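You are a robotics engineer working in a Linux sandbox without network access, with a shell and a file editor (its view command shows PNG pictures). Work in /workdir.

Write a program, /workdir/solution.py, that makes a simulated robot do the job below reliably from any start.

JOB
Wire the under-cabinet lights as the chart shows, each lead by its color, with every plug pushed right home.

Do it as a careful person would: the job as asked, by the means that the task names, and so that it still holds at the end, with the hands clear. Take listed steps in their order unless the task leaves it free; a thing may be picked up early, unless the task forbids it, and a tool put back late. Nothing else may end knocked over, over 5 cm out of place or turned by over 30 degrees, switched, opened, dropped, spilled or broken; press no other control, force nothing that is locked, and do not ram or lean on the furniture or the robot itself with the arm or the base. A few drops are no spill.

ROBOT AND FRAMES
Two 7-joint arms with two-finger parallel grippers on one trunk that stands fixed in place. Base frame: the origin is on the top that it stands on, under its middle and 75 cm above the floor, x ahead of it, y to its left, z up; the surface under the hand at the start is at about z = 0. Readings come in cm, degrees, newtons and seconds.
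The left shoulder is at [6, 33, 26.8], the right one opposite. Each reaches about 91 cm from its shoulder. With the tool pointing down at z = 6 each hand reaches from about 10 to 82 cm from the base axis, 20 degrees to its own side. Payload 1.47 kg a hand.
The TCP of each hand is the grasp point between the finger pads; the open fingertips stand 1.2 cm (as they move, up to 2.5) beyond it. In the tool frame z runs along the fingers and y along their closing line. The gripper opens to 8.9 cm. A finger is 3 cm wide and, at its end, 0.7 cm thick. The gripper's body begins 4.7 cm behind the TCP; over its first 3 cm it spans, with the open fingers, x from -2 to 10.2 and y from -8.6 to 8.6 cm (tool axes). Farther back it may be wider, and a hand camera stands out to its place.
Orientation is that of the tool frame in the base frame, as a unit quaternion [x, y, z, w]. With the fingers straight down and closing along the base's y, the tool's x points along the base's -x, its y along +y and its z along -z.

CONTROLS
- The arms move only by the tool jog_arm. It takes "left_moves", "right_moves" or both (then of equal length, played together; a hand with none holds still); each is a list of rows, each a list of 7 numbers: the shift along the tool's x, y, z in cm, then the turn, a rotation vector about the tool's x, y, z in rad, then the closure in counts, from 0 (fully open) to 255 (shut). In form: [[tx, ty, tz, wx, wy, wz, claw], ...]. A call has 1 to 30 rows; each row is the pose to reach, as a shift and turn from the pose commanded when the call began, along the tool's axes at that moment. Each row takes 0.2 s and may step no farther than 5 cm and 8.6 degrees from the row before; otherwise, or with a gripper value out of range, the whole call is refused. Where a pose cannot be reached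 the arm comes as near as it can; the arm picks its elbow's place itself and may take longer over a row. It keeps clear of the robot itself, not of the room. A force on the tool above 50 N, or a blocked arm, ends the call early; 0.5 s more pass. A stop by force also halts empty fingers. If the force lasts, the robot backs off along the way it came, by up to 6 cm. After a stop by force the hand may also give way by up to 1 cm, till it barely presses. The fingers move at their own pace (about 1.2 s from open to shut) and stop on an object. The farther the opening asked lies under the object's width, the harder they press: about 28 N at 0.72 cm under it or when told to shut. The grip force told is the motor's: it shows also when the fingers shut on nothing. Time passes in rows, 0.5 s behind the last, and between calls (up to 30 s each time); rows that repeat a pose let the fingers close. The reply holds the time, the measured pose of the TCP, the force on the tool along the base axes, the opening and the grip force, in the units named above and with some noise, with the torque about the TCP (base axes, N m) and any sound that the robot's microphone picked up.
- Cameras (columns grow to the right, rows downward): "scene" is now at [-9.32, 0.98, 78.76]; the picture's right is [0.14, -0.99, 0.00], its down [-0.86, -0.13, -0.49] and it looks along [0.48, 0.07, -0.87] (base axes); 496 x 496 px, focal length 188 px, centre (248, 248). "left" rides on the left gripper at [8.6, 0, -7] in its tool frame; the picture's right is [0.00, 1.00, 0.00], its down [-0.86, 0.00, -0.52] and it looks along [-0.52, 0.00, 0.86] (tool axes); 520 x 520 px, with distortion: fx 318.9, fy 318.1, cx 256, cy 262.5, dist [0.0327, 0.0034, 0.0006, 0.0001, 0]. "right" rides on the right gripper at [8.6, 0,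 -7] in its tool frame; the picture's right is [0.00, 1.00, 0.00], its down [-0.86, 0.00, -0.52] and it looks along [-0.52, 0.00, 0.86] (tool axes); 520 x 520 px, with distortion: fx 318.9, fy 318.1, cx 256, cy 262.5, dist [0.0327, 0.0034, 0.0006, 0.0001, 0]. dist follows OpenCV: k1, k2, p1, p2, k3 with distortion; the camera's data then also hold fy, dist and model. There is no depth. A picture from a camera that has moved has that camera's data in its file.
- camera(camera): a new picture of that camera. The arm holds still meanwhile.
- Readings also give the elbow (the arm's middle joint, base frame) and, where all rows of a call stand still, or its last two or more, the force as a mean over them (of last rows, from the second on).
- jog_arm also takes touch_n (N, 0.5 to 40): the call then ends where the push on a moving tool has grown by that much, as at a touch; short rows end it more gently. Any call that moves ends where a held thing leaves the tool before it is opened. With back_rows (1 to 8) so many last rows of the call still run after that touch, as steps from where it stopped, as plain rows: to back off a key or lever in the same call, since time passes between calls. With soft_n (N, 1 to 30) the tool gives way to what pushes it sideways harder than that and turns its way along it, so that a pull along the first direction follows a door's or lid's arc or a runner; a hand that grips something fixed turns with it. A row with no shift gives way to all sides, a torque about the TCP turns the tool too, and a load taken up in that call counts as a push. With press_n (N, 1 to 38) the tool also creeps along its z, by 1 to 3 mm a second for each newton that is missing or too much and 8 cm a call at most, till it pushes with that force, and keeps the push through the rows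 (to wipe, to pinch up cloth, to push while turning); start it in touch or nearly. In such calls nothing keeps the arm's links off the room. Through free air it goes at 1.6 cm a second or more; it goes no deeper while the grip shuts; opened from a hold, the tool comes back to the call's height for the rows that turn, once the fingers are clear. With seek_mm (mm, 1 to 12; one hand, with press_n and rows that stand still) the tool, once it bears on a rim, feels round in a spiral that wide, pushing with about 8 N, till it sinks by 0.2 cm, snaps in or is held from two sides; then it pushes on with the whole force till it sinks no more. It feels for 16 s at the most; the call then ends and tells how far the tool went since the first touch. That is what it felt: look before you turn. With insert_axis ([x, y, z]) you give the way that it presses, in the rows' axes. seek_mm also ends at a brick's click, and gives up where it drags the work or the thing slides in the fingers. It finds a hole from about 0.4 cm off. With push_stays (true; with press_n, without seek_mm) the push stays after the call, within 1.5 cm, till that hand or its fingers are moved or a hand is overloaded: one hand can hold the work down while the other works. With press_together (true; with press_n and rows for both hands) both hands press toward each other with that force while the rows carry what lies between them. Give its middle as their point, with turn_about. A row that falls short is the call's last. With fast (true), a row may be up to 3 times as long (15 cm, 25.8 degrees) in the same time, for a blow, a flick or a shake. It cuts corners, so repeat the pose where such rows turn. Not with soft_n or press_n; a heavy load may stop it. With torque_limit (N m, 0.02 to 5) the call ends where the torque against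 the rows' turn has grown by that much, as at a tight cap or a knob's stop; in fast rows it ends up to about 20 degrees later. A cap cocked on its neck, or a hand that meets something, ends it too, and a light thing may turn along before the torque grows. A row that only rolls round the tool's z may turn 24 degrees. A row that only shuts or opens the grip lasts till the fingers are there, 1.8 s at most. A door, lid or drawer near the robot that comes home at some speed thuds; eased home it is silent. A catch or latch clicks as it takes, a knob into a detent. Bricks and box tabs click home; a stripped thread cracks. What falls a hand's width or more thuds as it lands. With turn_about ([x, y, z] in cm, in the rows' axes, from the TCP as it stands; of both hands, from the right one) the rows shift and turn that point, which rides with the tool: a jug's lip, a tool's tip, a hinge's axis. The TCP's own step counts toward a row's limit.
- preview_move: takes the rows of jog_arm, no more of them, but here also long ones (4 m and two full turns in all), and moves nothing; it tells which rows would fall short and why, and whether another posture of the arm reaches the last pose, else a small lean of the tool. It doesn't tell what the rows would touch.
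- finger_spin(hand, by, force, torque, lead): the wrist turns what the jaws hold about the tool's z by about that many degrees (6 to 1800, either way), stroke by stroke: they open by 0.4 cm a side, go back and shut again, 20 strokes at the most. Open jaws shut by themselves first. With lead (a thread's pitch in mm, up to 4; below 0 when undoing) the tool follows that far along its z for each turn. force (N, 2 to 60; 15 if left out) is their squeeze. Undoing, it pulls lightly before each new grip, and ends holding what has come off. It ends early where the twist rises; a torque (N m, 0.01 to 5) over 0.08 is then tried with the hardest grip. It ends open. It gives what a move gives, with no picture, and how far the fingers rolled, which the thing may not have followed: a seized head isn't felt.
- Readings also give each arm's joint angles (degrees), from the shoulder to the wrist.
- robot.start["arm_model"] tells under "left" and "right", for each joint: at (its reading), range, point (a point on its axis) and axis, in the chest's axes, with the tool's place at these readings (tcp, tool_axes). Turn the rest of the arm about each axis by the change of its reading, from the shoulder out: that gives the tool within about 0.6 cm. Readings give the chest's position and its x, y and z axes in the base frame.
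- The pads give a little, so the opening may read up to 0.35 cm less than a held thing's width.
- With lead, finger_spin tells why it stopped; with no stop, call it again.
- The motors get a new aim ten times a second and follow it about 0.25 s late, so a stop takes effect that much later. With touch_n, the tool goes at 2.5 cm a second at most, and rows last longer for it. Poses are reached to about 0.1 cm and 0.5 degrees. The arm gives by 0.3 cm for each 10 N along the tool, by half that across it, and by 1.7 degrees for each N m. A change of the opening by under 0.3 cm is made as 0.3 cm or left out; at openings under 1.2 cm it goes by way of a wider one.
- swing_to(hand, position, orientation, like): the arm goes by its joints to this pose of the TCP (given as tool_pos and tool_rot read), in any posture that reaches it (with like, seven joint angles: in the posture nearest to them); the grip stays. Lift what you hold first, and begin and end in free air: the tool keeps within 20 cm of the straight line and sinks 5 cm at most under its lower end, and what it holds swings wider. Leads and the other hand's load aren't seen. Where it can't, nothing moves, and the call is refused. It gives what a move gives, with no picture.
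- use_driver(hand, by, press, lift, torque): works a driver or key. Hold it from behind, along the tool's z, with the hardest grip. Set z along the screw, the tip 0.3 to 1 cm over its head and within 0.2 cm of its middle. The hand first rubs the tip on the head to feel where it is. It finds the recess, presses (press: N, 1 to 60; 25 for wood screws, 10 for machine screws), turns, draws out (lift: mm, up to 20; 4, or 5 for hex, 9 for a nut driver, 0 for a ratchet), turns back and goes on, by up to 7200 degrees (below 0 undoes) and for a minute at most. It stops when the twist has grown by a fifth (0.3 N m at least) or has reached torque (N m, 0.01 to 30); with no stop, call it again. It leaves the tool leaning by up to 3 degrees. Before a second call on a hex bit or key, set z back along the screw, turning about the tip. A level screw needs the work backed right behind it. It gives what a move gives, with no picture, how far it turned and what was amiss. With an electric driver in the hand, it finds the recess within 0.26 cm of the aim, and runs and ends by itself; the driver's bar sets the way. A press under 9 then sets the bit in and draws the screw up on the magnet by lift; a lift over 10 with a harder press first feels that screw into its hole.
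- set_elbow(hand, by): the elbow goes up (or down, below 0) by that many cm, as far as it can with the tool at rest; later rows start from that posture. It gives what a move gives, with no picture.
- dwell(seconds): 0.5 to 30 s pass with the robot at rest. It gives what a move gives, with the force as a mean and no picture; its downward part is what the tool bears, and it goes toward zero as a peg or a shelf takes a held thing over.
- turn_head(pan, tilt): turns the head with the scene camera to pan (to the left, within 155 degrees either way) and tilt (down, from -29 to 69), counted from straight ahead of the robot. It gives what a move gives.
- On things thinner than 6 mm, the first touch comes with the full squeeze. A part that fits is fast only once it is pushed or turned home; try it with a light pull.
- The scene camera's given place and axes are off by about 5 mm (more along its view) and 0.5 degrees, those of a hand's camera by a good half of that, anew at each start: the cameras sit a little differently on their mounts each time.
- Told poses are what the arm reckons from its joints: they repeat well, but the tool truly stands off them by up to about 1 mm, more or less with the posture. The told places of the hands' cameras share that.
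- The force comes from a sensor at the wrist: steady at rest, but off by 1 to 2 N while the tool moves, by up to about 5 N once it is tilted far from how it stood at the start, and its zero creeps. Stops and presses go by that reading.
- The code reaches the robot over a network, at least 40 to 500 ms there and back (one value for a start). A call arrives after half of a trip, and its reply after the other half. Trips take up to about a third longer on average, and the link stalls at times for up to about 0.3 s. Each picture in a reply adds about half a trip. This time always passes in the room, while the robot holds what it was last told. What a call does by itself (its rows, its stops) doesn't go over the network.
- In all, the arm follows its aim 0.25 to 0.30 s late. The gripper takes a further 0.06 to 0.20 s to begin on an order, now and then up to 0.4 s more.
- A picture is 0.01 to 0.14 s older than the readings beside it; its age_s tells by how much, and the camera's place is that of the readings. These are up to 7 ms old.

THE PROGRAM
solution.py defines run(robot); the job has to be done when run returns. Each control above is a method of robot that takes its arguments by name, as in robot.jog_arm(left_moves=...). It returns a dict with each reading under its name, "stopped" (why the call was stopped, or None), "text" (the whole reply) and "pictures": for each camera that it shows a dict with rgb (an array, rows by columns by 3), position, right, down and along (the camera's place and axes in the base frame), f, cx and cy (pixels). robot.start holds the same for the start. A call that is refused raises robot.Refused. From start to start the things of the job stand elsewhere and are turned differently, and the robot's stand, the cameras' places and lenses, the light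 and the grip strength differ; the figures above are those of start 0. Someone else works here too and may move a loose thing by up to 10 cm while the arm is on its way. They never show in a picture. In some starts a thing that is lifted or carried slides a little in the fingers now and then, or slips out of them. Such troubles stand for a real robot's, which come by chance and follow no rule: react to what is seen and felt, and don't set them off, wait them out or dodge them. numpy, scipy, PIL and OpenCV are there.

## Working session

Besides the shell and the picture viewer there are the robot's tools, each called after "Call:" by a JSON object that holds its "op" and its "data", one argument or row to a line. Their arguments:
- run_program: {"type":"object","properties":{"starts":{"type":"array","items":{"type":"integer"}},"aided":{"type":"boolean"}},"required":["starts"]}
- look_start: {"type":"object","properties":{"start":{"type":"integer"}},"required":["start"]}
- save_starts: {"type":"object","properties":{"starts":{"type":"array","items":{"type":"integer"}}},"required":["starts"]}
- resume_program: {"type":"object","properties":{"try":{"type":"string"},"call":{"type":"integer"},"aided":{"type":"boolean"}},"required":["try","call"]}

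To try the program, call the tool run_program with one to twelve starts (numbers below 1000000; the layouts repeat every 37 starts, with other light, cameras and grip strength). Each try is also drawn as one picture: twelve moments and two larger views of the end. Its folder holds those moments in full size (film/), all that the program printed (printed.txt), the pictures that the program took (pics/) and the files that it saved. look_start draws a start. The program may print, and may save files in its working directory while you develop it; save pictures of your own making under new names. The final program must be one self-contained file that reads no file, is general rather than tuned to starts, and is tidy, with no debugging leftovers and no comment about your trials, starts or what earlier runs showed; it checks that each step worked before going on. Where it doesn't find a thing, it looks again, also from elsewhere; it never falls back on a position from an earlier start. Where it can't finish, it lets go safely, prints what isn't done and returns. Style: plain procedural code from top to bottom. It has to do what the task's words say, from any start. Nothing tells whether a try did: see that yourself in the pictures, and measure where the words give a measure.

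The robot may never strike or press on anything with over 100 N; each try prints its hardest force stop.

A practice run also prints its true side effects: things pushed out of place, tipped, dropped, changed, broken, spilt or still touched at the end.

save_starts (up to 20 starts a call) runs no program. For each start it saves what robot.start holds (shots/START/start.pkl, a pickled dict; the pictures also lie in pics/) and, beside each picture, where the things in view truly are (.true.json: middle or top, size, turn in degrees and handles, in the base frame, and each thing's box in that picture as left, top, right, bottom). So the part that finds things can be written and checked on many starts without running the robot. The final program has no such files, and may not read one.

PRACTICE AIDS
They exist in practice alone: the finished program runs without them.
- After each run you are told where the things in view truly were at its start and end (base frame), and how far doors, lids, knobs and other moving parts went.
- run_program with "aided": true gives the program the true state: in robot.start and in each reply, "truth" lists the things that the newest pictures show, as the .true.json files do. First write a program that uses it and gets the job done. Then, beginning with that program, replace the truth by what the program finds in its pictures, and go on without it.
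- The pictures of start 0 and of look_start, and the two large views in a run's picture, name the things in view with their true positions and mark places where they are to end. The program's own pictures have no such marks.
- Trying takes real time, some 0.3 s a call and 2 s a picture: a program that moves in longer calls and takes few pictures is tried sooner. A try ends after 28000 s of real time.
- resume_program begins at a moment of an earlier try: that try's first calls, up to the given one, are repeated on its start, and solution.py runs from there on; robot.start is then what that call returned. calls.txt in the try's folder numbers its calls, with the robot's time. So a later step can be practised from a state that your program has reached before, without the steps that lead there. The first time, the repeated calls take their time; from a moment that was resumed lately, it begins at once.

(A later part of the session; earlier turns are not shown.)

```bash
cd /workdir && cat src/30_rail.py src/35_ports.py src/40_colors.py
```

```text
# ---------------------------------------------------------------- the rail

def rail_features(rgb):
    logs = np.log(cv2.GaussianBlur(rgb.astype(np.float32), (0, 0), 1) + 8)
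    return np.dstack([logs.mean(2), 2 * (logs[..., 0] - logs[..., 2])])


def rail_template(cell):
    s, t = np.meshgrid(np.arange(-40, 40, cell / 2), np.arange(-3, 12, cell / 2))
    image = np.full(s.shape + (3,), (190, 185, 172), np.float32)
    image[(np.abs(s) < RAIL_HALF) & (t > -2.2) & (t < RAIL_DEPTH - 1.5)] = 105, 65, 35
    for first, last, depth, grey in DEVICES:
        if depth < 3:
            image[np.hypot(s - (first + last) / 2, t - 5.2) < 3.2] = 200, 195, 180
        image[(s > first) & (s < last) & (t > -1.2) & (t < depth)] = grey
    return rail_features(cv2.resize(image, None, fx=0.5, fy=0.5, interpolation=cv2.INTER_AREA))


def match_rail(picture, centre, yaws, scope, cell):
    """The best match of the rail's top view near a centre, as (score, rail)."""
    template = rail_template(cell)
    s, t = np.meshgrid(np.arange(-40 - scope, 40 + scope, cell), np.arange(-3 - scope, 12 + scope, cell))
    best = -1.0, None
    for yaw in yaws:
        frame = {"origin": centre, "yaw": yaw}
        view = sample(picture, picture["rgb"], from_rail(frame, s, t, DEVICE_TOP))
        scores = cv2.matchTemplate(rail_features(view), template, cv2.TM_CCOEFF_NORMED)
        _, score, _, (i, j) = cv2.minMaxLoc(scores)
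        if score > best[0]:
            best = score, {"origin": from_rail(frame, i * cell - scope, j * cell - scope), "yaw": yaw}
    return best


def rail_in_scene(picture):
    _, rail = match_rail(picture, np.array([45.0, 0.0, 0.0]), np.arange(-180, 180, 3.0), 36, 0.75)
    return match_rail(picture, rail["origin"], rail["yaw"] + np.arange(-3, 3.1, 0.25), 3, 0.25)



def peak(scores):
    """The highest score and its place as (column, row), to a fraction of a cell."""
    _, best, _, (i, j) = cv2.minMaxLoc(scores[1:-1, 1:-1])
    across, along = scores[j + 1, i:i + 3], scores[j:j + 3, i + 1]
    shifts = [(v[2] - v[0]) / max(4 * v[1] - 2 * v[0] - 2 * v[2], 1e-6) for v in (across, along)]
    return best, np.array([i + 1, j + 1]) + np.clip(shifts, -1, 1)


def find_ports(picture, rail, scope):
    """The ports that show as dark discs within some scope of where they should be, as (number, pixel)."""
    cell = 0.04
    ring = np.hypot(*np.meshgrid(*[np.arange(-20, 21) * cell] * 2))
    template = cv2.GaussianBlur((ring > 0.33).astype(np.float32), (0, 0), 2)
    offsets = np.arange(-20 - int(scope / cell), 21 + int(scope / cell)) * cell
    grey = np.log(picture["rgb"].astype(np.float32).mean(2) + 8)
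    found = []
    for port, s in enumerate(PORT_S):
        pixel = project(picture, from_rail(rail, s, 0.0, PORT_Z))
        if pixel.min() < 25 or (pixel > np.array(grey.shape[::-1]) - 25).any():
            continue
        view = sample(picture, grey, from_rail(rail, s + offsets[None, :], 0.0, PORT_Z + offsets[:, None]))
        score, place = peak(cv2.matchTemplate(view, template, cv2.TM_CCOEFF_NORMED))
        ds, dz = offsets[20] + place * cell
        if score > 0.72:
            found.append((port, project(picture, from_rail(rail, s + ds, 0.0, PORT_Z + dz))))
    return found


def find_fingertips(pictures):
    """The outer corners of the open fingers, which are dark in all of a hand's pictures, as (place, pixel)."""
    cell, camera = 0.03, in_tool_frame(pictures[0], np.zeros(9))
    shade = np.log(np.max([p["rgb"].mean(2) / np.percentile(p["rgb"], 80) for p in pictures], 0) + 0.15).astype(np.float32)
    x, y, z = np.meshgrid(0.0, *[np.arange(-44, 45) * cell] * 2, indexing="xy")
    offsets = np.stack([x, y, z], -1)[:, 0]
    template = cv2.GaussianBlur((offsets[29:-29, 29:-29].max(2) > 0).astype(np.float32), (0, 0), 1.5)
    found = []
    for mirror in np.array([[1, 1, 1], [1, -1, 1]]):
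        view = sample(camera, shade, (FINGER_CORNER + offsets) * mirror)
        score, place = peak(cv2.matchTemplate(view, template, cv2.TM_CCOEFF_NORMED))
        if score > 0.85:
            seen = FINGER_CORNER + np.r_[0.0, (place[::-1] - 29) * cell]
            found.append((FINGER_CORNER * mirror, project(camera, seen * mirror)))
    return found


def fit_rail(views, rail):
    """The rail's place and the errors of each hand that best explain the ports and fingertips in the views.

    A hand's errors are the shift and turn of its camera's mount and the shift of its readings.
    Also tells, for each hand, how many sightings of a port agree with the fit.
    """
    def unpack(x):
        return ({"origin": rail["origin"] + [x[0], x[1], 0.0], "yaw": rail["yaw"] + x[2]},
                {"left": x[3:12], "right": x[12:]})

    def misses(x):
        place, errors = unpack(x)
        ports = [project(in_base_frame(picture, errors[hand]), from_rail(place, PORT_S[port], 0.0, PORT_Z)) - pixel
                 for hand, picture, port, pixel in sightings]
        tips = [10 * (project(in_tool_frame(views[hand][0], errors[hand]), corner) - pixel) for hand, corner, pixel in fingertips]
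        return np.reshape(ports + tips, (-1, 2))

    x = np.zeros(21)
    spread = np.r_[3, 3, 3, np.tile(np.repeat([0.3, 0.006, 0.15], 3), 2)]
    fingertips = [(hand, *found) for hand in views for found in find_fingertips(views[hand])]
    for scope in (1.3, 0.4):
        place, errors = unpack(x)
        sightings = [(hand, picture, port, pixel) for hand in views for picture in views[hand]
                     for port, pixel in find_ports(in_base_frame(picture, errors[hand]), place, scope)]
        x = least_squares(lambda x: np.r_[misses(x).ravel(), 2 * x / spread], x, loss="soft_l1", x_scale=spread).x
    agreed = [sighting[0] for sighting, miss in zip(sightings, misses(x)) if np.hypot(*miss) < 2]
    return (*unpack(x), {hand: agreed.count(hand) for hand in SIDE})


# ---------------------------------------------------------------- colors

def color_maps(rgb):
    """For each pixel, how much it shows of each lead color, from 0 to 1."""
    rgb = cv2.GaussianBlur(rgb.astype(np.float32), (0, 0), 0.6)
    grey = rgb.mean(2)
    tones = rgb / np.median(rgb[grey >= np.median(grey)], axis=0)
    grey = tones.mean(2)
    chroma = (tones - grey[..., None]) / (grey[..., None] + 0.05)
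    known = (TONES - TONES.mean(1, keepdims=True)) / (TONES.mean(1, keepdims=True) + 0.05)
    strengths = np.linalg.norm(known, axis=1)
    along = chroma @ (known.T / strengths)
    strength = np.linalg.norm(chroma, axis=2, keepdims=True)
    fitting = (along >= along.max(2, keepdims=True)) & (along > 0.9 * strength)
    maps = fitting * np.clip((along / strengths - 0.25) / 0.4, 0, 1)
    ground = cv2.morphologyEx(grey, cv2.MORPH_CLOSE, np.ones((41, 41)))
    black = np.clip((0.6 - grey / (ground + 0.01)) / 0.18, 0, 1) * np.clip((0.3 - strength[..., 0]) / 0.1, 0, 1)
    return np.dstack([maps, black]).astype(np.float32)


def read_chart(picture, rail):
    """The color that the chart draws at each port, or None where that is not plain to see.

    The card leans behind the rail, with a row of colored stubs that are spaced like the ports.
    """
    maps = cv2.GaussianBlur(color_maps(picture["rgb"]), (0, 0), 1)
    along = 0.57 * np.r_[PORT_S, (PORT_S[1:] + PORT_S[:-1]) / 2]
    s, t = [grid.reshape(-1, 1) for grid in np.meshgrid(np.arange(-14, 14, 0.15), np.arange(16, 30, 0.25))]
    best, stubs = 0.0, None
    for turn in np.radians(np.arange(-15, 15.1, 1.5)):
        shown = sample(picture, maps, from_rail(rail, s + along * np.cos(turn), t + along * np.sin(turn), 16.1))
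        scores = shown[:, :12].max(2).sum(1) - shown[:, 12:].max(2).sum(1)
        if scores.max() > best:
            best, stubs = scores.max(), shown[scores.argmax(), :12]
    if best < 9 or stubs.max(1).min() < 0.5 or (np.bincount(stubs.argmax(1), minlength=6) != 2).any():
        return None
    return [int(color) for color in stubs.argmax(1)]
```

```bash
cd /workdir && cat src/50_table.py src/60_plan.py
```

```text
# ---------------------------------------------------------------- the leads on the table

def in_rail(rail, points, margin):
    s, t, _ = to_rail(rail, points)
    return (np.abs(s) < RAIL_HALF + margin) & (t > -margin) & (t < RAIL_DEPTH + margin)


def on_table(rail, points):
    """Whether points lie in the stretch before the rail where leads may be put down."""
    s, t, _ = to_rail(rail, points)
    return (np.abs(s) < 46) & (t > -33) & (np.abs(points[..., 1]) < 50)


def in_seated_plugs(job, points, margin):
    """Whether points lie under or over a plug that sticks in the rail."""
    s, t, _ = to_rail(job["rail"], points)
    inside = np.zeros(s.shape, bool)
    for port in job["filled"]:
        inside |= np.abs(s - PORT_S[port]) < PLUG_RADIUS + margin
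    return inside & (t < 0) & (t > -PLUG_HALF - PLUG_SHOULDER - margin)


def in_sight(job, picture, points):
    """Whether a hand's picture shows points on the table, clear of the fingers, the rail and the robot."""
    rays = picture["position"] - points
    seen = in_frame(picture, points) & (rays @ picture["down"] > picture["fingers"] * (rays @ picture["along"]))
    for foot in FEET:
        seen &= span(points - foot) > 8.5
    for z in (PLUG_RADIUS, BOARD_TOP, DEVICE_TOP):
        seen &= ~in_rail(job["rail"], points + rays * (z - points[..., 2:]) / rays[..., 2:], 0.1)
    return seen & ~in_seated_plugs(job, points + rays * (PORT_Z - points[..., 2:]) / rays[..., 2:], 0.25)


def map_table(job, pictures, lengthwise, crosswise, cell):
    """The colors on the table over (from, to) in s and in t, each spot from the nearest camera that sees it."""
    points = from_rail(job["rail"], *np.meshgrid(np.arange(*lengthwise, cell), np.arange(*crosswise, cell)), PLUG_RADIUS)
    maps = np.zeros(points.shape[:2] + (len(COLORS),), np.float32)
    nearest = np.full(points.shape[:2], np.inf)
    for picture in pictures:
        distance = span(points - picture["position"])
        better = in_sight(job, picture, points) & (distance < nearest)
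        maps[better] = sample(picture, color_maps(picture["rgb"]), points)[better]
        nearest[better] = distance[better]
    return {"rail": job["rail"], "corner": (lengthwise[0], crosswise[0]), "cell": cell, "points": points,
            "seen": np.isfinite(nearest).astype(np.float32), "maps": np.ascontiguousarray(np.moveaxis(maps, 2, 0))}


def lookup(table, image, points):
    """The values of a map of the table at a grid of points."""
    s, t, _ = to_rail(table["rail"], points)
    places = (np.stack([s, t], -1) - table["corner"]) / table["cell"]
    return cv2.remap(image, places.astype(np.float32), None, cv2.INTER_LINEAR)


def plug_outline():
    """A plug's colored parts from above, on the grid that plug_likeness takes."""
    u, v, _ = np.moveaxis(patch(np.zeros(3), 0.0, (-3.0, 2.3), (-1.1, 1.1)), -1, 0)
    radius = np.interp(u, [-3.0, -PLUG_HALF, PLUG_BACK - 0.05, PLUG_BACK + 0.05, PLUG_SHOULDER - 0.05, PLUG_SHOULDER + 0.05],
                       [0.2, 0.28, 0.45, PLUG_RADIUS, PLUG_RADIUS, -0.1])
    return np.clip((radius - np.abs(v)) / 0.1 + 0.5, 0, 1)


def plug_likeness(table, color, outline, x, y, yaw):
    shown = lookup(table, table["maps"][color], patch(np.array([x, y, PLUG_RADIUS]), yaw, (-3.0, 2.3), (-1.1, 1.1)))
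    return 2 * (shown * outline).sum() / (shown.sum() + outline.sum())


def find_plugs(table, color):
    """The plugs of a color that lie on the table, the plainest first."""
    outline, plugs = plug_outline(), []
    thick = cv2.GaussianBlur(table["maps"][color], (0, 0), 0.5 / table["cell"])
    for _ in range(6):
        if thick.max() < 0.55:
            break
        middle = table["points"][np.unravel_index(thick.argmax(), thick.shape)]
        thick[span(table["points"] - middle) < 1.6] = 0
        yaw = max(range(0, 360, 12), key=lambda yaw: plug_likeness(table, color, outline, *middle[:2], yaw))
        fits = [minimize(lambda x: -plug_likeness(table, color, outline, *x), first, method="Nelder-Mead",
                         options={"initial_simplex": first + np.eye(4, 3) * [0.3, 0.3, 8], "xatol": 0.03, "fatol": 0.001})
                for first in (np.r_[middle[:2], yaw], np.r_[middle[:2], yaw + 180])]
        ways = [{"color": color, "position": at_height(fit.x, PLUG_RADIUS), "yaw": wrap(fit.x[2]), "score": -fit.fun} for fit in fits]
        plug = max(ways, key=lambda way: way["score"] + 0.025 * len(trace_cord(table, way, 4)))
        if plug["score"] > 0.72:
            plugs.append(plug)
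    plugs.sort(key=lambda plug: -plug["score"])
    return [plug for i, plug in enumerate(plugs) if all(span(plug["position"] - p["position"]) > 1.1 for p in plugs[:i])]


def foreign(table, color, points):
    """The area of the other colors at a grid of points 0.1 cm apart."""
    return 0.01 * sum(lookup(table, image, points).sum() for k, image in enumerate(table["maps"]) if k != color)


def trace_cord(table, plug, length):
    """Points of a plug's cord, 1 cm apart from its neck on, each with the cord's direction there."""
    point, yaw = plug["position"] - PLUG_HALF * heading(plug["yaw"]), plug["yaw"] + 180
    turns, trace = np.arange(-36, 37, 3), []
    for _ in range(length):
        rays = point + np.arange(0.3, 2.2, 0.1)[None, :, None] * heading(yaw + turns)[:, None, :]
        scores = lookup(table, table["maps"][plug["color"]], rays).mean(1) - 0.002 * np.abs(turns)
        if scores.max() < 0.2:
            break
        yaw += turns[scores.argmax()]
        point = point + heading(yaw)
        trace.append((point, yaw))
    return trace


def hidden_plug(table, color):
    """The best guess at a plug that can't be made out: where its color lies thickest, with the longest cord behind."""
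    thick = cv2.GaussianBlur(table["maps"][color], (0, 0), 0.5 / table["cell"])
    thick[~on_table(table["rail"], table["points"]) | in_rail(table["rail"], table["points"], 1.0)] = 0
    middle = table["points"][np.unravel_index(thick.argmax(), thick.shape)]
    return max(({"color": color, "position": middle, "yaw": yaw} for yaw in range(0, 360, 10)),
               key=lambda plug: len(trace_cord(table, plug, 22)))


def clutter(table, color):
    """A map of how crowded the table is by the leads of the other colors; what is out of sight counts as crowded."""
    others = table["maps"].sum(0) - table["maps"][color] + 0.15 * (1 - table["seen"])
    return cv2.GaussianBlur(others, (0, 0), 2.2 / table["cell"], borderType=cv2.BORDER_REPLICATE)


# ---------------------------------------------------------------- a plug in the hand or in its port

def plug_in_hand(pictures, errors, expected):
    """The middle of the held plug in the tool frame, and how far its nose is tipped up.

    The rims of its body are fitted to what is dark in all the pictures, which leaves out the cords below.
    """
    camera = in_tool_frame(pictures[0], errors)
    shade = np.max([picture["rgb"].min(2) for picture in pictures], 0).astype(np.float32)
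    shade = np.log(cv2.GaussianBlur(shade, (0, 0), 0.7) + 100)
    around = np.radians(np.outer([1, -1], np.r_[np.linspace(35, 90, 7), np.linspace(125, 142, 5)]).ravel())
    along = np.where(np.abs(around) < 2, 1.3, -1.2)
    ahead, deep, pitch = [grid.reshape(-1, 1) for grid in np.meshgrid(
        expected[0] + np.arange(-0.9, 1.6, 0.06), expected[2] + np.arange(-1.1, 0.4, 0.075), np.arange(-24, 30, 1.5))]
    cos, sin = np.cos(np.radians(pitch)), np.sin(np.radians(pitch))
    shades = []
    for offset in (0.04, -0.04):
        u, v, w = along + 0.6 * offset * np.sign(along), (0.58 + offset) * np.sin(around), (0.58 + offset) * np.cos(around)
        shades.append(sample(camera, shade, np.stack(np.broadcast_arrays(ahead + u * cos + w * sin, v, deep - u * sin + w * cos), -1)))
    contrast = (np.clip(shades[0] - shades[1], 0, None) ** 0.6).mean(1, keepdims=True)
    unlikely = 0.25 * np.hypot(ahead - expected[0], deep - expected[2] + 1.3 * np.abs(sin)) + 0.015 * np.minimum(np.abs(pitch), 4)
    best = (contrast / max(contrast.max(), 1e-6) - unlikely).argmax()
    return np.array([ahead[best, 0], 0.0, deep[best, 0]]), pitch[best, 0]


def seated_fronts(job, picture):
    """For each plugged port in the picture, the t of its plug's shoulder, or minus infinity if no plug shows there."""
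    maps, fronts = color_maps(picture["rgb"]), {}
    t, s = np.meshgrid(np.arange(-2.0, 0.8, 0.05), np.arange(-0.9, 0.91, 0.05))
    for port in job["plugged"]:
        points = from_rail(job["rail"], PORT_S[port] + s, t, PORT_Z)
        if in_frame(picture, points).all():
            shown = cv2.blur(sample(picture, maps, points)[..., job["wiring"][port]], (1, 19))
            body = shown[:, :16].mean(1)
            profile = shown[round(np.flatnonzero(body >= 0.9 * body.max()).mean()), 16:] / max(body.max(), 0.01)
            fronts[port] = t[0, 16] + 0.05 * np.minimum.accumulate(np.clip(profile, 0, 1)).sum() if body.max() > 0.45 else -np.inf
    return fronts


# ---------------------------------------------------------------- grips

def reaches(hand, position, yaw):
    """Whether a hand can stand upright at such places, clear of the robot's feet."""
    radius = span(position - shoulder(hand))
    good = (radius > 25) & (radius < 69) & (np.abs(wrist_turn(hand, position, yaw)) < 160)
    for foot in FEET:
        good = good & (span(position - foot) > 18) & (span(position + 9 * heading(yaw) - foot) > 16)
    return good


def port_place(job, port, back=0.0):
    """The middle of a plug that is so far short of home in a port."""
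    return from_rail(job["rail"], PORT_S[port], -PLUG_SHOULDER - back, PORT_Z)


def port_roll(job, hand, port):
    """How far a hand must roll about the plug to get to a far port."""
    place = port_place(job, port)
    return -1.15 * lean_needed(hand, place) * np.sign(wrist_turn(hand, place, job["rail"]["yaw"]))


def serves(job, hand, port):
    """Whether a hand can push a plug into a port."""
    place, roll = port_place(job, port), abs(port_roll(job, hand, port))
    turn = abs(wrist_turn(hand, place, job["rail"]["yaw"]))
    return span(place - shoulder(hand)) > 25 and turn < 160 and (roll < 3 or roll < 36 and 55 < turn < 125)


def ports_of(job, color):
    """The filled and the empty ports of a color."""
    ports = [port for port, wanted in enumerate(job["wiring"]) if wanted == color]
    return [port for port in ports if port in job["filled"]], [port for port in ports if port not in job["filled"]]


def has_room(job, plugs, position, yaw, opening):
    """Whether the fingers can come down there past the rail, the plugs in it and the plugs on the table."""
    half = opening / 2
    if in_rail(job["rail"], patch(position, yaw, (-1.55, 1.55), (-half - 2.6, half + 2.6), 0.3), 0.15).any():
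        return False
    if in_seated_plugs(job, patch(position, yaw, (-1.55, 1.55), (-half - 2.2, half + 2.2), 0.3), 0.5).any():
        return False
    for plug in plugs:
        axis = plug["position"] + np.linspace(-1.8, 1.8, 7)[:, None] * heading(plug["yaw"]) - position
        ahead, aside = np.abs(axis @ heading(yaw)), np.abs(axis @ heading(yaw + 90))
        if ((ahead < 2.25) & (aside < half + 1.9)).any():
            return False
    return True


def side_grip(job, table, plugs, plug):
    """The grip on a plug's flanks, or None where something is in the way or lies across it."""
    position, yaw, color = plug["position"] - GRIP_BACK * heading(plug["yaw"]), plug["yaw"], plug["color"]
    if not has_room(job, [p for p in plugs if p is not plug], position, yaw, NARROW):
        return None
    if foreign(table, color, patch(plug["position"], yaw, (-2.0, 1.1), (-0.3, 0.3))) > 0.1:
        return None
    cords = sum(lookup(table, image, patch(position, yaw, (-1.6, 1.6), aside)).sum()
                for image in table["maps"] for aside in ((-2.1, -0.8), (0.8, 2.1)))
    return {"kind": "side", "plug": plug, "position": position, "yaw": yaw, "opening": NARROW, "slack": 0.0,
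            "height": OVER_CORDS if 0.01 * cords > 0.15 else ON_TABLE, "widths": PLUG_WIDTHS}


def end_grip(job, plugs, plug):
    """The grip on both ends of a plug that lies along the rail, or None."""
    s, t, _ = to_rail(job["rail"], plug["position"])
    position, yaw = from_rail(job["rail"], s, min(t, -1.8), PLUG_RADIUS), job["rail"]["yaw"]
    if abs(np.sin(np.radians(plug["yaw"] - yaw))) < 0.8:
        return None
    if not has_room(job, [p for p in plugs if p is not plug], position, yaw, WIDE):
        return None
    return {"kind": "ends", "plug": plug, "position": position, "yaw": yaw, "opening": WIDE, "slack": 0.0,
            "height": ON_TABLE, "widths": (0.9, 5.2)}


def cord_grips(job, table, plugs, plug):
    """Grips on a plug's cord, wherever that lies by itself."""
    grips = []
    for length, (position, yaw) in enumerate(trace_cord(table, plug, 22), 1):
        crowded = foreign(table, plug["color"], patch(position, yaw, (-1.8, 1.8), (-1.9, 1.9))) > 0.15
        if length >= 3 and not crowded and has_room(job, plugs, position, yaw, NARROW):
            grips += [{"kind": "cord", "plug": plug, "position": position, "yaw": yaw + turn, "opening": NARROW,
                       "slack": length + PLUG_HALF, "height": ON_TABLE, "widths": (0.05, 0.7)} for turn in (0, 180)]
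    return grips


def seated_grip(job, port):
    """The grip on a plug in its port."""
    plug = {"color": job["wiring"][port], "position": port_place(job, port), "yaw": job["rail"]["yaw"]}
    return {"kind": "seated", "plug": plug, "position": port_place(job, port, GRIP_BACK), "yaw": plug["yaw"],
            "opening": NARROW, "slack": 0.0, "height": ON_TABLE, "widths": PLUG_WIDTHS}


# ---------------------------------------------------------------- choosing the next step

def finishing_cost(job, hand, position, yaw, first, second):
    """The cost of taking a lead's last plug from such places to its port; bending the cord to a plain U is best."""
    place, facing = port_place(job, second), job["rail"]["yaw"]
    turn = wound(hand, place, facing) - wound(hand, position, yaw)
    plain = 180 * np.sign(second - first) - wrap(yaw - facing - 180)
    cost = 0.003 * np.abs(turn) + 1.0 * (np.abs(turn - plain) > 180) + 0.01 * span(place - shoulder(hand))
    return np.where(reaches(hand, position, yaw) & serves(job, hand, second), cost, np.inf)


def best_landing(job, table, hand, first, second):
    """Where a lead's far end should come to lie while its near end goes into the first port, as (cost, place)."""
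    rail = job["rail"]
    fan = np.arange(-81.0, 82.0, 3.0)[None]
    spots = at_height(port_place(job, first), PLUG_RADIUS) + LAID_OUT * heading(rail["yaw"] + 180 + fan)
    yaws = rail["yaw"] + 180 + 1.4 * fan
    finishing = [np.min([finishing_cost(job, taker, spots + shift, yaws + turn, first, second) for taker in SIDE], 0)
                 for shift, turn in zip(2.5 * heading(np.arange(0, 360, 90)), (20, -20, -20, 20))]
    radius = span(spots - shoulder(hand))
    cost = np.minimum(finishing, 8).mean(0) + 40 * lookup(table, table["clutter"][job["wiring"][first]], spots)
    cost += 0.4 * np.clip(to_rail(rail, spots)[1] + 12, 0, None) + 0.03 * np.clip(radius - 48, 0, None)
    for tried in job["tried"]:
        if tried["kind"] == "seated" and tried["port"] == first:
            cost += 3 * (span(spots - tried["landing"]) < 6)
    cost[~on_table(rail, spots) | (radius < 22) | (radius > 66)] = np.inf
    return cost.min(), spots[0, cost.argmin()]


def better_place(job, table, plugs, hand, grip):
    """Where to take a grip so that its plug comes to lie in the open, as (cost, place)."""
    plug, rail = grip["plug"], job["rail"]
    filled, empty = ports_of(job, plug["color"])
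    places = from_rail(rail, *np.meshgrid(np.arange(-44.0, 44.0), np.arange(-31.0, -6.0)), PLUG_RADIUS)
    behind = plug["position"] - places
    yaws = bearing(behind) if grip["slack"] else np.full(places.shape[:2], plug["yaw"])
    spots = places + np.minimum(grip["slack"], span(behind))[..., None] * heading(yaws)
    cost = 0.03 * span(behind) + 20 * lookup(table, table["clutter"][plug["color"]], spots)
    cost += 0.4 * np.clip(to_rail(rail, spots)[1] + 10, 0, None) + 0.6 * np.clip(5 - span(spots - plug["position"]), 0, None)
    for neighbour in plugs:
        if neighbour is not plug:
            cost += 0.6 * np.clip(6.5 - span(spots - neighbour["position"]), 0, None)
    usable = [np.all([reaches(taker, spots + shift, yaws) for shift in 2 * heading(np.arange(0, 360, 90))], 0)
              for taker in SIDE for port in empty if serves(job, taker, port)]
    cost += 4 * ~np.any(usable, 0)
    for port in filled:
        cost[span(places - port_place(job, port)) > CORD_LENGTH - grip["slack"] - 1] = np.inf
    cost[~reaches(hand, places, grip["yaw"]) | ~on_table(rail, places)] = np.inf
    return cost.min(), places[np.unravel_index(cost.argmin(), cost.shape)]


def plugging_steps(job, table, grip):
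    """The ways to put a plug into a port straight from where it lies, each with its cost."""
    filled, empty = ports_of(job, grip["plug"]["color"])
    steps = []
    for hand in SIDE:
        for port in empty:
            if reaches(hand, grip["position"], grip["yaw"]) and serves(job, hand, port):
                if filled:
                    step = {"cost": float(finishing_cost(job, hand, grip["position"], grip["yaw"], filled[0], port))}
                else:
                    cost, landing = best_landing(job, table, hand, port, sum(empty) - port)
                    cost += 0.01 * (span(grip["position"] - shoulder(hand)) + span(port_place(job, port) - shoulder(hand)))
                    step = {"cost": 0.5 * cost, "landing": landing}
                steps.append(dict(grip, **step, hand=hand, port=port))
                steps[-1]["cost"] += 2.0 * (grip["height"] == OVER_CORDS)
    return [step for step in steps if np.isfinite(step["cost"])]


def shifting_steps(job, table, plugs, grips):
    """The ways to bring a plug out into the open, each with its cost."""
    steps = []
    for hand in SIDE:
        for grip in [g for g in grips if g and reaches(hand, g["position"], g["yaw"])][:8]:
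            cost = better_place(job, table, plugs, hand, grip)[0]
            cost += 0.1 * grip["slack"] + 0.003 * abs(wrist_turn(hand, grip["position"], grip["yaw"]))
            steps.append(dict(grip, hand=hand, cost=1.5 + cost + 0.01 * span(grip["position"] - shoulder(hand))))
    return steps


def replugging_steps(job, table, color):
    """The ways to pull a begun lead out again and lay its far end out anew."""
    filled, empty = ports_of(job, color)
    steps = []
    for hand in SIDE:
        if filled and serves(job, hand, filled[0]):
            cost, landing = best_landing(job, table, hand, filled[0], empty[0])
            steps.append(dict(seated_grip(job, filled[0]), hand=hand, port=filled[0], landing=landing, cost=6 + 0.5 * cost))
    return steps


def setbacks(job, step):
    """How often much the same step has been tried before, and how often that lead has been shifted in vain."""
    count = 0.0
    for tried in job["tried"]:
        if tried["plug"]["color"] == step["plug"]["color"]:
            count += 0.4 * ("port" not in tried and "port" not in step)
            if tried["kind"] == step["kind"] and span(tried["position"] - step["position"]) < 2.0:
                same = ("port" in tried) == ("port" in step)
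                count += 1.5 if "blocked" in tried else same * (1.0 if tried["hand"] == step["hand"] else 0.4)
    return count


def lead_steps(job, table, plugs, color):
    """The steps that would bring one lead on. Leads cornered at the rail come first, then begun ones, then the nearest to the rail."""
    ends = [(plug, side_grip(job, table, plugs, plug)) for plug in plugs if plug["color"] == color]
    steps = [step for _, side in ends if side for step in plugging_steps(job, table, side)]
    depth = np.average(-to_rail(job["rail"], table["points"])[1], weights=table["maps"][color] + 1e-6)
    rank = 0 if ports_of(job, color)[0] else -5 if depth < 8 and not steps else 10 + 0.5 * depth
    if job["tried"] and job["tried"][-1]["plug"]["color"] == color and rank > 0:
        rank -= 3
    if all(setbacks(job, step) for step in steps):
        for plug, side in ends:
            whole = side or (end_grip(job, plugs, plug) if in_rail(job["rail"], plug["position"], 5.0) else None)
            steps += shifting_steps(job, table, plugs, [whole] + cord_grips(job, table, plugs, plug))
        if not ends and not ports_of(job, color)[0]:
            rank += 20
            steps += shifting_steps(job, table, plugs, cord_grips(job, table, plugs, hidden_plug(table, color)))
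        steps += replugging_steps(job, table, color)
    return [dict(step, cost=step["cost"] + rank + 3 * setbacks(job, step)) for step in steps
            if np.isfinite(step["cost"]) and setbacks(job, step) < 4]


def choose_step(job, table, plugs):
    """The cheapest step, with the place for putting its plug down and the highest grip that will do for plugging."""
    table["clutter"] = [clutter(table, color) for color in range(len(COLORS))]
    steps = [step for color in range(len(COLORS)) if ports_of(job, color)[1] for step in lead_steps(job, table, plugs, color)]
    if not steps:
        return None
    step = min(steps, key=lambda step: step["cost"])
    stubborn = sum(tried["plug"]["color"] == step["plug"]["color"] for tried in job["tried"]) > 4
    return dict(step, place=better_place(job, table, plugs, step["hand"], step)[1],
                highest=(OVER_CORDS if stubborn else ON_TABLE) + 0.22)
```

```bash
cd /workdir && cat src/70_act.py src/80_main.py; cat dev/debug.py; cat dev/sl.sh
```

```text
# ---------------------------------------------------------------- handling a plug

def look_closer(job, step):
    """Hover over a step's grip and work it out anew from a close picture; None if it is no longer there."""
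    hand, plug = step["hand"], step["plug"]
    job["opening"][hand] = step["opening"]
    s, t, _ = to_rail(job["rail"], step["position"])
    beyond = to_rail(job["rail"], step["position"] + CAMERA_PLACE[0] * heading(step["yaw"]))[1] - max(t, -4.0)
    over = step["position"] - max(beyond, 0.0) * heading(job["rail"]["yaw"])
    if not move(job, hand, at_height(over, HOVER + 0.5), (step["yaw"], 0, 0), hold=2):
        return None
    table = map_table(job, [look(job, hand)], (s - 7, s + 7), (t - 7, t + 7), 0.05)
    if step["kind"] == "cord":
        across = patch(step["position"], step["yaw"], (-1.2, 1.2), (-0.9, 0.9))
        weights = lookup(table, table["maps"][plug["color"]], across)
        if 0.01 * weights.sum() < 0.5:
            return None
        return dict(step, position=(across * weights[..., None]).sum((0, 1)) / weights.sum())
    plugs = [p for color in range(len(COLORS)) for p in find_plugs(table, color)]
    for seen in plugs:
        if seen["color"] == plug["color"] and span(seen["position"] - plug["position"]) < 2.0:
            if abs(wrap(seen["yaw"] - plug["yaw"])) < 25:
                return side_grip(job, table, plugs, seen) if step["kind"] == "side" else end_grip(job, plugs, seen)
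    return None


def holds(job, hand, widths=PLUG_WIDTHS):
    return widths[0] < job["reading"][hand + "_grip_width"] < widths[1]


def take(job, hand, grip):
    """Come down on a grip by touch and shut the jaws. Tells whether they hold what they should."""
    position, angles = grip["position"], (grip["yaw"], 0, 0)
    if not (move(job, hand, at_height(position, 9.0), angles)
            and move(job, hand, at_height(position, 4.5), angles, step=1.5, touch_n=6, within=0.3)):
        return False
    if not move(job, hand, at_height(position, grip["height"]), angles, step=0.3, touch_n=3.5):
        if pose_of(job, hand)[0][2] > OVER_CORDS + 0.15:
            return False
    jaws(job, hand, SHUT)
    grip["height"] = pose_of(job, hand)[0][2]
    return holds(job, hand, grip["widths"])


def let_go(job, hand, opening=NARROW):
    """Open the jaws a little and draw the fingers back."""
    if job["opening"][hand] == SHUT:
        jaws(job, hand, opening)
    position, angles = pose_of(job, hand)
    if position[2] < HOVER - 1:
        slide(job, hand, (position[2] - HOVER) * tool_axes(angles * [1, 0, 1])[:, 2])


def put_down(job, step, grip):
    """Take what is held to the step's open place, above the loops of plugged leads, lower it onto the table and let go."""
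    hand, angles = step["hand"], (grip["yaw"], 0, 0)
    z = HOVER - 3 if job["filled"] else grip["height"] + 2
    if holds(job, hand, grip["widths"]) and rise(job, hand, z, touch_n=8):
        move(job, hand, at_height(step["place"], z), angles, touch_n=7)
    if holds(job, hand, grip["widths"]):
        slide(job, hand, (grip["height"] + 0.1 - pose_of(job, hand)[0][2]) * UP, step=0.6, touch_n=4)
    let_go(job, hand, grip["opening"])


def port_pose(job, hand, port, back, middle=IN_HAND, pitch=0.0):
    """The pose that has a plug, which sits so in the hand, level and so far short of home in a port."""
    angles = job["rail"]["yaw"], -np.clip(pitch, -22, 22), port_roll(job, hand, port)
    return port_place(job, port, back) - tool_axes(angles) @ middle, angles


def over_port(job, hand, port, back):
    position, angles = port_pose(job, hand, port, back)
    return position + (position[2] - HOVER) * tool_axes(angles)[:, 2], angles


def take_seated(job, hand, port):
    """Grip the plug that sticks in a port. Tells whether the jaws hold it."""
    job["opening"][hand] = NARROW
    over = over_port(job, hand, port, 0.2)
    if not (move(job, hand, *over) and move(job, hand, *over, within=0.3)
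            and move(job, hand, *port_pose(job, hand, port, 0.2), step=0.6, touch_n=5)):
        return False
    jaws(job, hand, SHUT)
    if job["reading"][hand + "_grip_width"] < PLUG_WIDTHS[0]:
        job["plugged"].discard(port)
    return holds(job, hand)


def lay_out(job, hand, landing):
    """Lift a lead till it hangs free, and let its far end down onto the landing."""
    rail, (position, angles) = job["rail"], pose_of(job, hand)
    s, t, _ = to_rail(rail, position)
    top = from_rail(rail, s, min(t, -10.0), HANGING)
    top = top + max(span(top - shoulder(hand)) - 62, 0) * heading(bearing(shoulder(hand) - top))
    above = landing + 4.0 * heading(rail["yaw"])
    return (rise(job, hand, HOVER - 3, touch_n=6) and holds(job, hand)
            and move(job, hand, *in_air(hand, top, angles[0]), touch_n=6, within=4) and holds(job, hand)
            and move(job, hand, *in_air(hand, at_height(above, HANGING), rail["yaw"]), step=2.0, hold=4, within=4)
            and move(job, hand, *in_air(hand, at_height(above, HANGING - 7), rail["yaw"]), step=1.0, within=4) and holds(job, hand))


def shove(job, hand):
    """Push the held plug on into its port till it bottoms."""
    slide(job, hand, 2.8 * heading(job["rail"]["yaw"]), step=0.1, touch_n=22)


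def snapped(job):
    return "snap" in job["reading"]["text"]


def push_home(job, hand, port, middle, pitch):
    """Set the plug's tip to the port, feel it into the hole and push. Tells whether it snapped in.

    A plug that stops short gets a shove as it stands, and then another with the hand back on the port's axis.
    """
    home, angles = port_pose(job, hand, port, 0.0, middle, pitch)
    inward = heading(job["rail"]["yaw"])
    move(job, hand, home - 1.7 * inward, angles, step=1.0)
    move(job, hand, home - 0.3 * inward, angles, step=0.3, touch_n=5)
    if holds(job, hand) and not snapped(job):
        slide(job, hand, 0.0, hold=9, press_n=22, seek_mm=5, insert_axis=(inward @ tool_axes(angles)).tolist())
    for centred in (False, True):
        short = (home - pose_of(job, hand)[0]) @ inward
        if holds(job, hand) and not snapped(job) and short < 0.6:
            if centred:
                move(job, hand, home - (short + 0.2) * inward, angles, step=0.1, touch_n=12)
            if not snapped(job):
                shove(job, hand)
    return snapped(job)


def insert(job, hand, port, grip):
    """Carry the plug to its port, see how it sits in the fingers, and push it home. Tells whether it snapped in."""
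    middle = np.array([GRIP_BACK, 0.0, grip["height"] - PLUG_RADIUS])
    for _ in range(2):
        if not (rise(job, hand, HOVER - 3, touch_n=6) and holds(job, hand)
                and move(job, hand, *over_port(job, hand, port, 2.8), touch_n=7) and holds(job, hand)):
            return False
        pictures = [look(job, hand)]
        if move(job, hand, *port_pose(job, hand, port, 2.8, middle), step=1.0, touch_n=6):
            pictures.append(look(job, hand))
            if push_home(job, hand, port, *plug_in_hand(pictures, job["errors"][hand], middle)):
                return True
            if not holds(job, hand):
                job["plugged"].add(port)
                return False
            slide(job, hand, -2.8 * heading(job["rail"]["yaw"]), step=0.5)
    return False


def do_step(job, step):
    """Take a plug, then put it into its port or, failing that, down in the open."""
    hand, port = step["hand"], step.get("port")
    job["tried"].append(step)
    make_way(job, hand)
    if step["kind"] == "seated":
        grip, held = step, take_seated(job, hand, port)
        if held:
            job["plugged"].discard(port)
            slide(job, hand, -3.0 * heading(job["rail"]["yaw"]), step=0.5, touch_n=25)
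    else:
        grip = look_closer(job, step)
        held = grip is not None and take(job, hand, grip)
    if not held:
        step["blocked"] = True
        let_go(job, hand, step["opening"])
    elif (port is not None and grip["height"] < step["highest"]
          and ("landing" not in step or lay_out(job, hand, step["landing"])) and insert(job, hand, port, grip)):
        job["plugged"].add(port)
        let_go(job, hand)
    else:
        put_down(job, step, grip)


# ---------------------------------------------------------------- the job

def study_rail(job):
    """Each hand in turn looks at the ports from several sides. Tells whether that has fixed the rail's place."""
    rail, views = job["rail"], {hand: [] for hand in SIDE}
    for hand in SIDE:
        make_way(job, hand)
        s = min(range(-24, 25), key=lambda s: abs(span(from_rail(rail, s, -8.0) - shoulder(hand)) - 46))
        for ds, turn, pitch, distance, below in [(-10, 15, -35, 19, 10), (0, 45, -30, 20, 10), (0, 0, 0, 17, -5),
                                                 (0, -20, -30, 20, 10), (8, 0, -20, 26, 10)]:
            position, angles = viewing_pose(from_rail(rail, s + ds * SIDE[hand], 0.0, PORT_Z),
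                                            (rail["yaw"] + 180 + turn * SIDE[hand], pitch, 0), distance, below)
            if abs(wrist_turn(hand, position, angles[0])) < 168 and move(job, hand, position, angles, hold=2):
                views[hand].append(look(job, hand))
        views[hand].append(look_at_chart(job, hand, 36))
    job["charts"] = {hand: views[hand][-1] for hand in SIDE}
    job["rail"], job["errors"], agreed = fit_rail(views, rail)
    return min(agreed.values()) >= 10


def look_at_chart(job, hand, distance):
    rail = job["rail"]
    move(job, hand, *viewing_pose(from_rail(rail, 0.0, 20.0, 16.0), (rail["yaw"] + 180, -15, 0), distance, 5), hold=1)
    return look(job, hand)


def find_rail(job):
    """Find the rail with the head's camera, looking about if need be, then measure it with the hands' cameras."""
    robot = job["robot"]
    picture = robot.start["pictures"]["scene"]
    for pan in (0, -25, 25, None):
        score, job["rail"] = rail_in_scene(picture)
        if score > 0.45 and study_rail(job):
            return True
        if pan is not None:
            for hand in SIDE:
                rise(job, hand, HANGING - 5)
            job["reading"] = robot.turn_head(pan=pan, tilt=55)
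            picture = robot.camera(camera="scene")["pictures"]["scene"]
    return False


def find_wiring(job):
    """The color that belongs in each port, or None if the chart can't be read from any of several places."""
    for hand, distance in [("left", None), ("right", None), ("right", 31), ("left", 31), ("right", 41), ("left", 41)]:
        if distance:
            make_way(job, hand)
            job["charts"][hand] = look_at_chart(job, hand, distance)
        wiring = read_chart(in_base_frame(job["charts"][hand], job["errors"][hand]), job["rail"])
        if wiring:
            return wiring
    return None


def look_down(job, s, t):
    """A picture of each hand from high over the table, so far to its own side of the rail's middle."""
    rail = job["rail"]
    job["opening"] = {hand: OPEN for hand in SIDE}
    jog(job, {hand: aim(hand, *pointing_at(hand, from_rail(rail, -s * SIDE[hand], t), HIGH, rail["yaw"])) for hand in SIDE}, hold=2)
    pictures = [look(job, hand) for hand in SIDE]
    for hand in SIDE:
        straighten(job, hand)
    return pictures


def loose_plugs(job, table, color):
    """The plugs of a color that are still to be plugged in; that of a begun lead lies within its cord's reach."""
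    filled, empty = ports_of(job, color)
    plugs = [plug for plug in find_plugs(table, color)
             if empty and all(span(plug["position"] - port_place(job, port)) < CORD_LENGTH + 6 for port in filled)]
    return [plug for rank, plug in enumerate(plugs) if rank < len(empty) or plug["score"] > 0.8]


def survey(job):
    """See which ports are filled, map the table's colors and find the loose plugs; look again if something is amiss."""
    before, pictures, fronts = job["filled"], [], []
    for hand in SIDE:
        rise(job, hand, HIGH - 6)
    for s, t in [(20.0, -9.0), (34.0, -13.0), (14.0, -11.0)]:
        pictures += look_down(job, s, t)
        fronts += [seated_fronts(job, picture) for picture in pictures[-2:]]
        job["filled"] = {port for port in job["plugged"] if max((seen[port] for seen in fronts if port in seen), default=0) > -1}
        table = map_table(job, pictures, (-55, 55), (-40, 6), 0.1)
        plugs = [plug for color in range(len(COLORS)) for plug in loose_plugs(job, table, color)]
        wanted = {color for port, color in enumerate(job["wiring"]) if port not in job["filled"]}
        if wanted == {plug["color"] for plug in plugs} and before & job["plugged"] <= job["filled"]:
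            break
    return table, plugs


def proud_plugs(job, pushed):
    """The ports whose plugs stand out beyond their neighbours, seen from close above.

    A plug that is in doubt, or too dark to measure, counts as proud unless it has just been pushed again.
    """
    rail, gaps = job["rail"], {port: [] for port in job["plugged"]}
    for s in (-22.0, -8.0, 9.0, 24.0):
        spot = from_rail(rail, s, -9.3)
        hand = min(SIDE, key=lambda hand: span(spot - shoulder(hand)))
        make_way(job, hand)
        move(job, hand, *pointing_at(hand, spot, HOVER + 3, rail["yaw"]), hold=2)
        fronts = {port: max(front, -1.0) for port, front in seated_fronts(job, look(job, hand)).items()
                  if COLORS[job["wiring"][port]] != "black"}
        for port, front in fronts.items():
            gaps[port].append(max(np.percentile([*fronts.values()], 75), -0.15) - front)
    return {port for port in job["filled"] if np.mean(gaps[port] or 0.07) > (0.1 if port in pushed else 0.045)}


def reseat(job, port):
    """Take hold of a plug in its port and push it right home. Tells whether that could be done."""
    hand = min((hand for hand in SIDE if serves(job, hand, port)), key=lambda hand: span(port_place(job, port) - shoulder(hand)))
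    make_way(job, hand)
    held = take_seated(job, hand, port)
    if held:
        shove(job, hand)
    let_go(job, hand)
    return held


def wire(job):
    """Plug the leads in one end after the other, then check them all. Tells which ports are not right in the end."""
    pushed, checks = set(), 0
    for _ in range(MOST_STEPS):
        step = choose_step(job, *survey(job))
        if step:
            do_step(job, step)
            pushed.clear()
            continue
        proud = proud_plugs(job, pushed)
        checks += 1
        if checks == MOST_CHECKS or not proud and len(job["filled"]) == len(PORT_S):
            return proud | set(range(len(PORT_S))) - job["filled"]
        pushed |= {port for port in sorted(proud) if reseat(job, port)}
        job["tried"].clear()
    return set(range(len(PORT_S))) - job["filled"]


def run(robot):
    job = {"robot": robot, "reading": robot.start, "opening": {hand: OPEN for hand in SIDE},
           "errors": {hand: np.zeros(9) for hand in SIDE}, "plugged": set(), "filled": set(), "tried": []}
    if not find_rail(job):
        print("Not done: the rail with the ports was not found, so no lead is plugged in.")
        return
    job["wiring"] = find_wiring(job)
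    if job["wiring"] is None:
        print("Not done: the chart could not be read, so no lead is plugged in.")
        return
    wrong = wire(job)
    for hand in SIDE:
        rise(job, hand, HIGH - 6)
    for port in sorted(wrong):
        print(f"Not done: the {COLORS[job['wiring'][port]]} lead is not home in {PORT_NAMES[port]}.")
    if not wrong:
        print("All twelve plugs are home as the chart shows.")


# ======================= development only: logging
import pickle
_L = []; _S = []; _N = {'pic': 0, 'call': 0}; _P = {}
def _log(*a):
    _L.append(' '.join(str(x) for x in a))
def _r(x, n=2): return np.round(np.asarray(x, float), n).tolist()
class _Robot:
    def __init__(self, robot): self.r = robot; self.start = robot.start; self.Refused = robot.Refused
    def __getattr__(self, name):
        def call(**k):
            _N['call'] += 1
            try: r = getattr(self.r, name)(**k)
            except self.Refused as e:
                _log('  REFUSED', _N['call'], name, e); raise
            if name == 'camera':
                _N['pic'] += 1; _N['truth'] = r.get('truth'); _log('      #', _N['call'], 'picture', _N['pic'], k['camera'])
                if k['camera'] in SIDE: _P[_N['pic']] = _N['r'][k['camera'] + '_tool_pos'], _N['r'][k['camera'] + '_tool_rot']
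            elif 'left_tool_pos' in r:
                _N['r'] = r
                for h in SIDE:
                    if h + '_moves' in k or k.get('hand') == h:
                        _log('      #', _N['call'], r['clock'], name[:5], h[0], _r(r[h + '_tool_pos']), 'F', r[h + '_wrist_force'], 'w', r[h + '_grip_width'], 'J', [round(j) for j in r[h + '_joint angles']],
                             {a: b for a, b in k.items() if a in ('touch_n', 'press_n')} or '', (r['stopped'] or '')[:110], [l for l in r['text'].split('\n') if l.startswith('heard') or 'short' in l] or '')
                for l in r['text'].split('\n'):
                    if l.startswith('heard') and 'press_n' not in k and 'snap' not in l: _log('  HEARD', l[7:], _N['call'])
                if r['stopped'] and 'press_n' not in k and k.get('touch_n', 99) not in (3.5, 4, 5, 22): _log('  STOP', _N['call'], r['stopped'][17:60] if 'as much as' not in r['stopped'] else 'touch')
            return r
        return call
def _wrap(name, before=None, after=None):
    f = globals()[name]
    def g(*a, **k):
        if before: before(*a, **k)
        r = f(*a, **k)
        if after: after(r, *a, **k)
        return r
    globals()[name] = g
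def _state(job): return {k: (set(v) if isinstance(v, set) else list(v) if isinstance(v, list) else dict(v) if isinstance(v, dict) else v) for k, v in job.items() if k not in ('robot', 'reading', 'charts')}
def _step(job, step):
    _N['job'] = job; _S.append(('step', _N['pic'], None, step))
    _log('STEP', _N['call'], 'p%d' % _N['pic'], COLORS[step['plug']['color']], step['kind'], step['hand'][0], _r(step['position'][:2], 0), round(step['yaw']), '->', step['port'] if 'port' in step else _r(step['place'][:2], 0), *(['land', _r(step['landing'][:2], 0)] if 'landing' in step else []))
def _truth(color, near):
    T = [t for t in _N.get('truth') or [] if t['name'] == COLORS[color] + ' plug' and np.linalg.norm(t['centre'] - near) < 4]
    return min(T, key=lambda t: np.linalg.norm(t['centre'] - near), default=None)
def _closer(r, job, step):
    _S.append(('closer', _N['pic'], _state(job), step, r, _N.get('truth')))
    if r is None: _log('  closer NONE', job['reading']['stopped'] or '')
def _held(r, pictures, errors, expected):
    job = _N['job']; step = job['tried'][-1]; p, an = pose_of(job, step['hand']); t = _truth(step['plug']['color'], p)
    _S.append(('held', _N['pic'], errors, expected, r, (p, an), t))
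    if abs(r[1]) > 3 or np.abs(r[0] - expected).max() > 0.25 or t and abs(t['tilt'] - 90) > 3:
        _log('  held', _r(r[0][::2] - expected[::2], 1), round(r[1]), *(['true', _r((tool_axes(an).T @ (t['centre'] - p) - expected)[::2], 1), t['tilt'] - 90] if t else []))
def _pressed(r, job, hand, *a, **k):
    _log('  press', 'OK' if r else 'FAILED', *([] if r else [_r(to_rail(job['rail'], pose_of(job, hand)[0])), job['reading'][hand + '_grip_width']]))
def _surveyed(r, job, *a):
    _S.append(('survey', _N['pic'], _state(job), r[1], _N.get('truth'), _N['pic'] - _N['pic0']))
    last = job['tried'][-1] if job['tried'] else {}
    if 'landing' in last:
        for p in r[1]:
            if p['color'] == last['plug']['color'] and last['port'] in job['filled']: _log('  landed', _r(p['position'][:2] - last['landing'][:2], 0), round(wrap(p['yaw'] - bearing(last['landing'] - port_place(job, last['port'])))))
    if _N['filled'] - job['filled']: _log('  GONE', _N['filled'] - job['filled'])
    if len(r[1]) + len(job['filled']) != 12: _log('  MISSING', _N['pic'])
_wrap('do_step', _step); _wrap('look_closer', None, _closer); _wrap('plug_in_hand', None, _held); _wrap('push_home', None, _pressed); _wrap('shove', lambda job, hand: _N.update(x=pose_of(job, hand)[0]), lambda r, job, hand: _log('  shove', _r((pose_of(job, hand)[0] - _N['x']) @ heading(job['rail']['yaw']))))
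_wrap('put_down', lambda job, step, grip: 'port' in step and _log('  down', _r(step['place'][:2], 0)))
_wrap('survey', lambda job: _N.update(pic0=_N['pic'], filled=set(job['filled'])), _surveyed)
_wrap('take', None, lambda r, job, hand, grip: _log('  take', round(grip['height'], 2), job['reading'][hand + '_grip_width'], '' if r else 'FAILED'))
_wrap('take_seated', None, lambda r, job, hand, port: _log('  seated', port, job['reading'][hand + '_grip_width'], '' if r else 'FAILED'))
_wrap('lay_out', None, lambda r, *a: r or _log('  lay_out FAILED'))
_wrap('seated_fronts', None, lambda r, job, picture: _N.update(fronts=_N.get('fronts', [])[-3:] + [r]))
_wrap('proud_plugs', None, lambda r, job, pushed: (_S.append(('proud', _N['pic'], _state(job), _N['fronts'])), _log('STEP', _N['call'], 'p%d' % _N['pic'], 'check', sorted(r), [[round(float(max(f[p], -9)) * 100) for p in sorted(f) if p not in (1, 3)] for f in _N['fronts']])))
_wrap('fit_rail', None, lambda r, *a: _log('RAIL', _r(r[0]['origin']), _r(r[0]['yaw']), {h: _r(m, 3) for h, m in r[1].items()}, r[2]))
_run = run
def run(robot):
    try: _run(_Robot(robot))
    finally:
        open('log.txt', 'w').write('\n'.join(_L) + '\n'); pickle.dump(_S, open('states.pkl', 'wb')); pickle.dump(_P, open('tools.pkl', 'wb'))
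        print('steps', sum(l.startswith('STEP') for l in _L), 'none', sum('NONE' in l for l in _L), 'failed', sum('FAILED' in l for l in _L))
#!/bin/bash
# short log: one line per step
for r in "$@"; do echo -n "== $r"
grep -v '^      #' $r/log.txt | grep -v '^RAIL' | awk '/^STEP/{printf "\n%s",$0; next} {printf " |%s",$0}' | sed 's/  */ /g; s/STEP //; s/, /,/g; s/\.0\([],]\)/\1/g; s/-0\([],]\)/0\1/g; s/| take/|T/; s/ *| press OK/ OK/; s/| held/|H/g'; echo; done | sed "s/ land / L/; s/landed/@/; s/ 1\.2[0-9]* / /"
```

```bash
cd /workdir && cat src/*.py dev/debug.py > solution.py && python -c "import solution" && ls runs | tail -5
```

```text
018_start23
018_start48
018_start59
018_start60
018_start97
```

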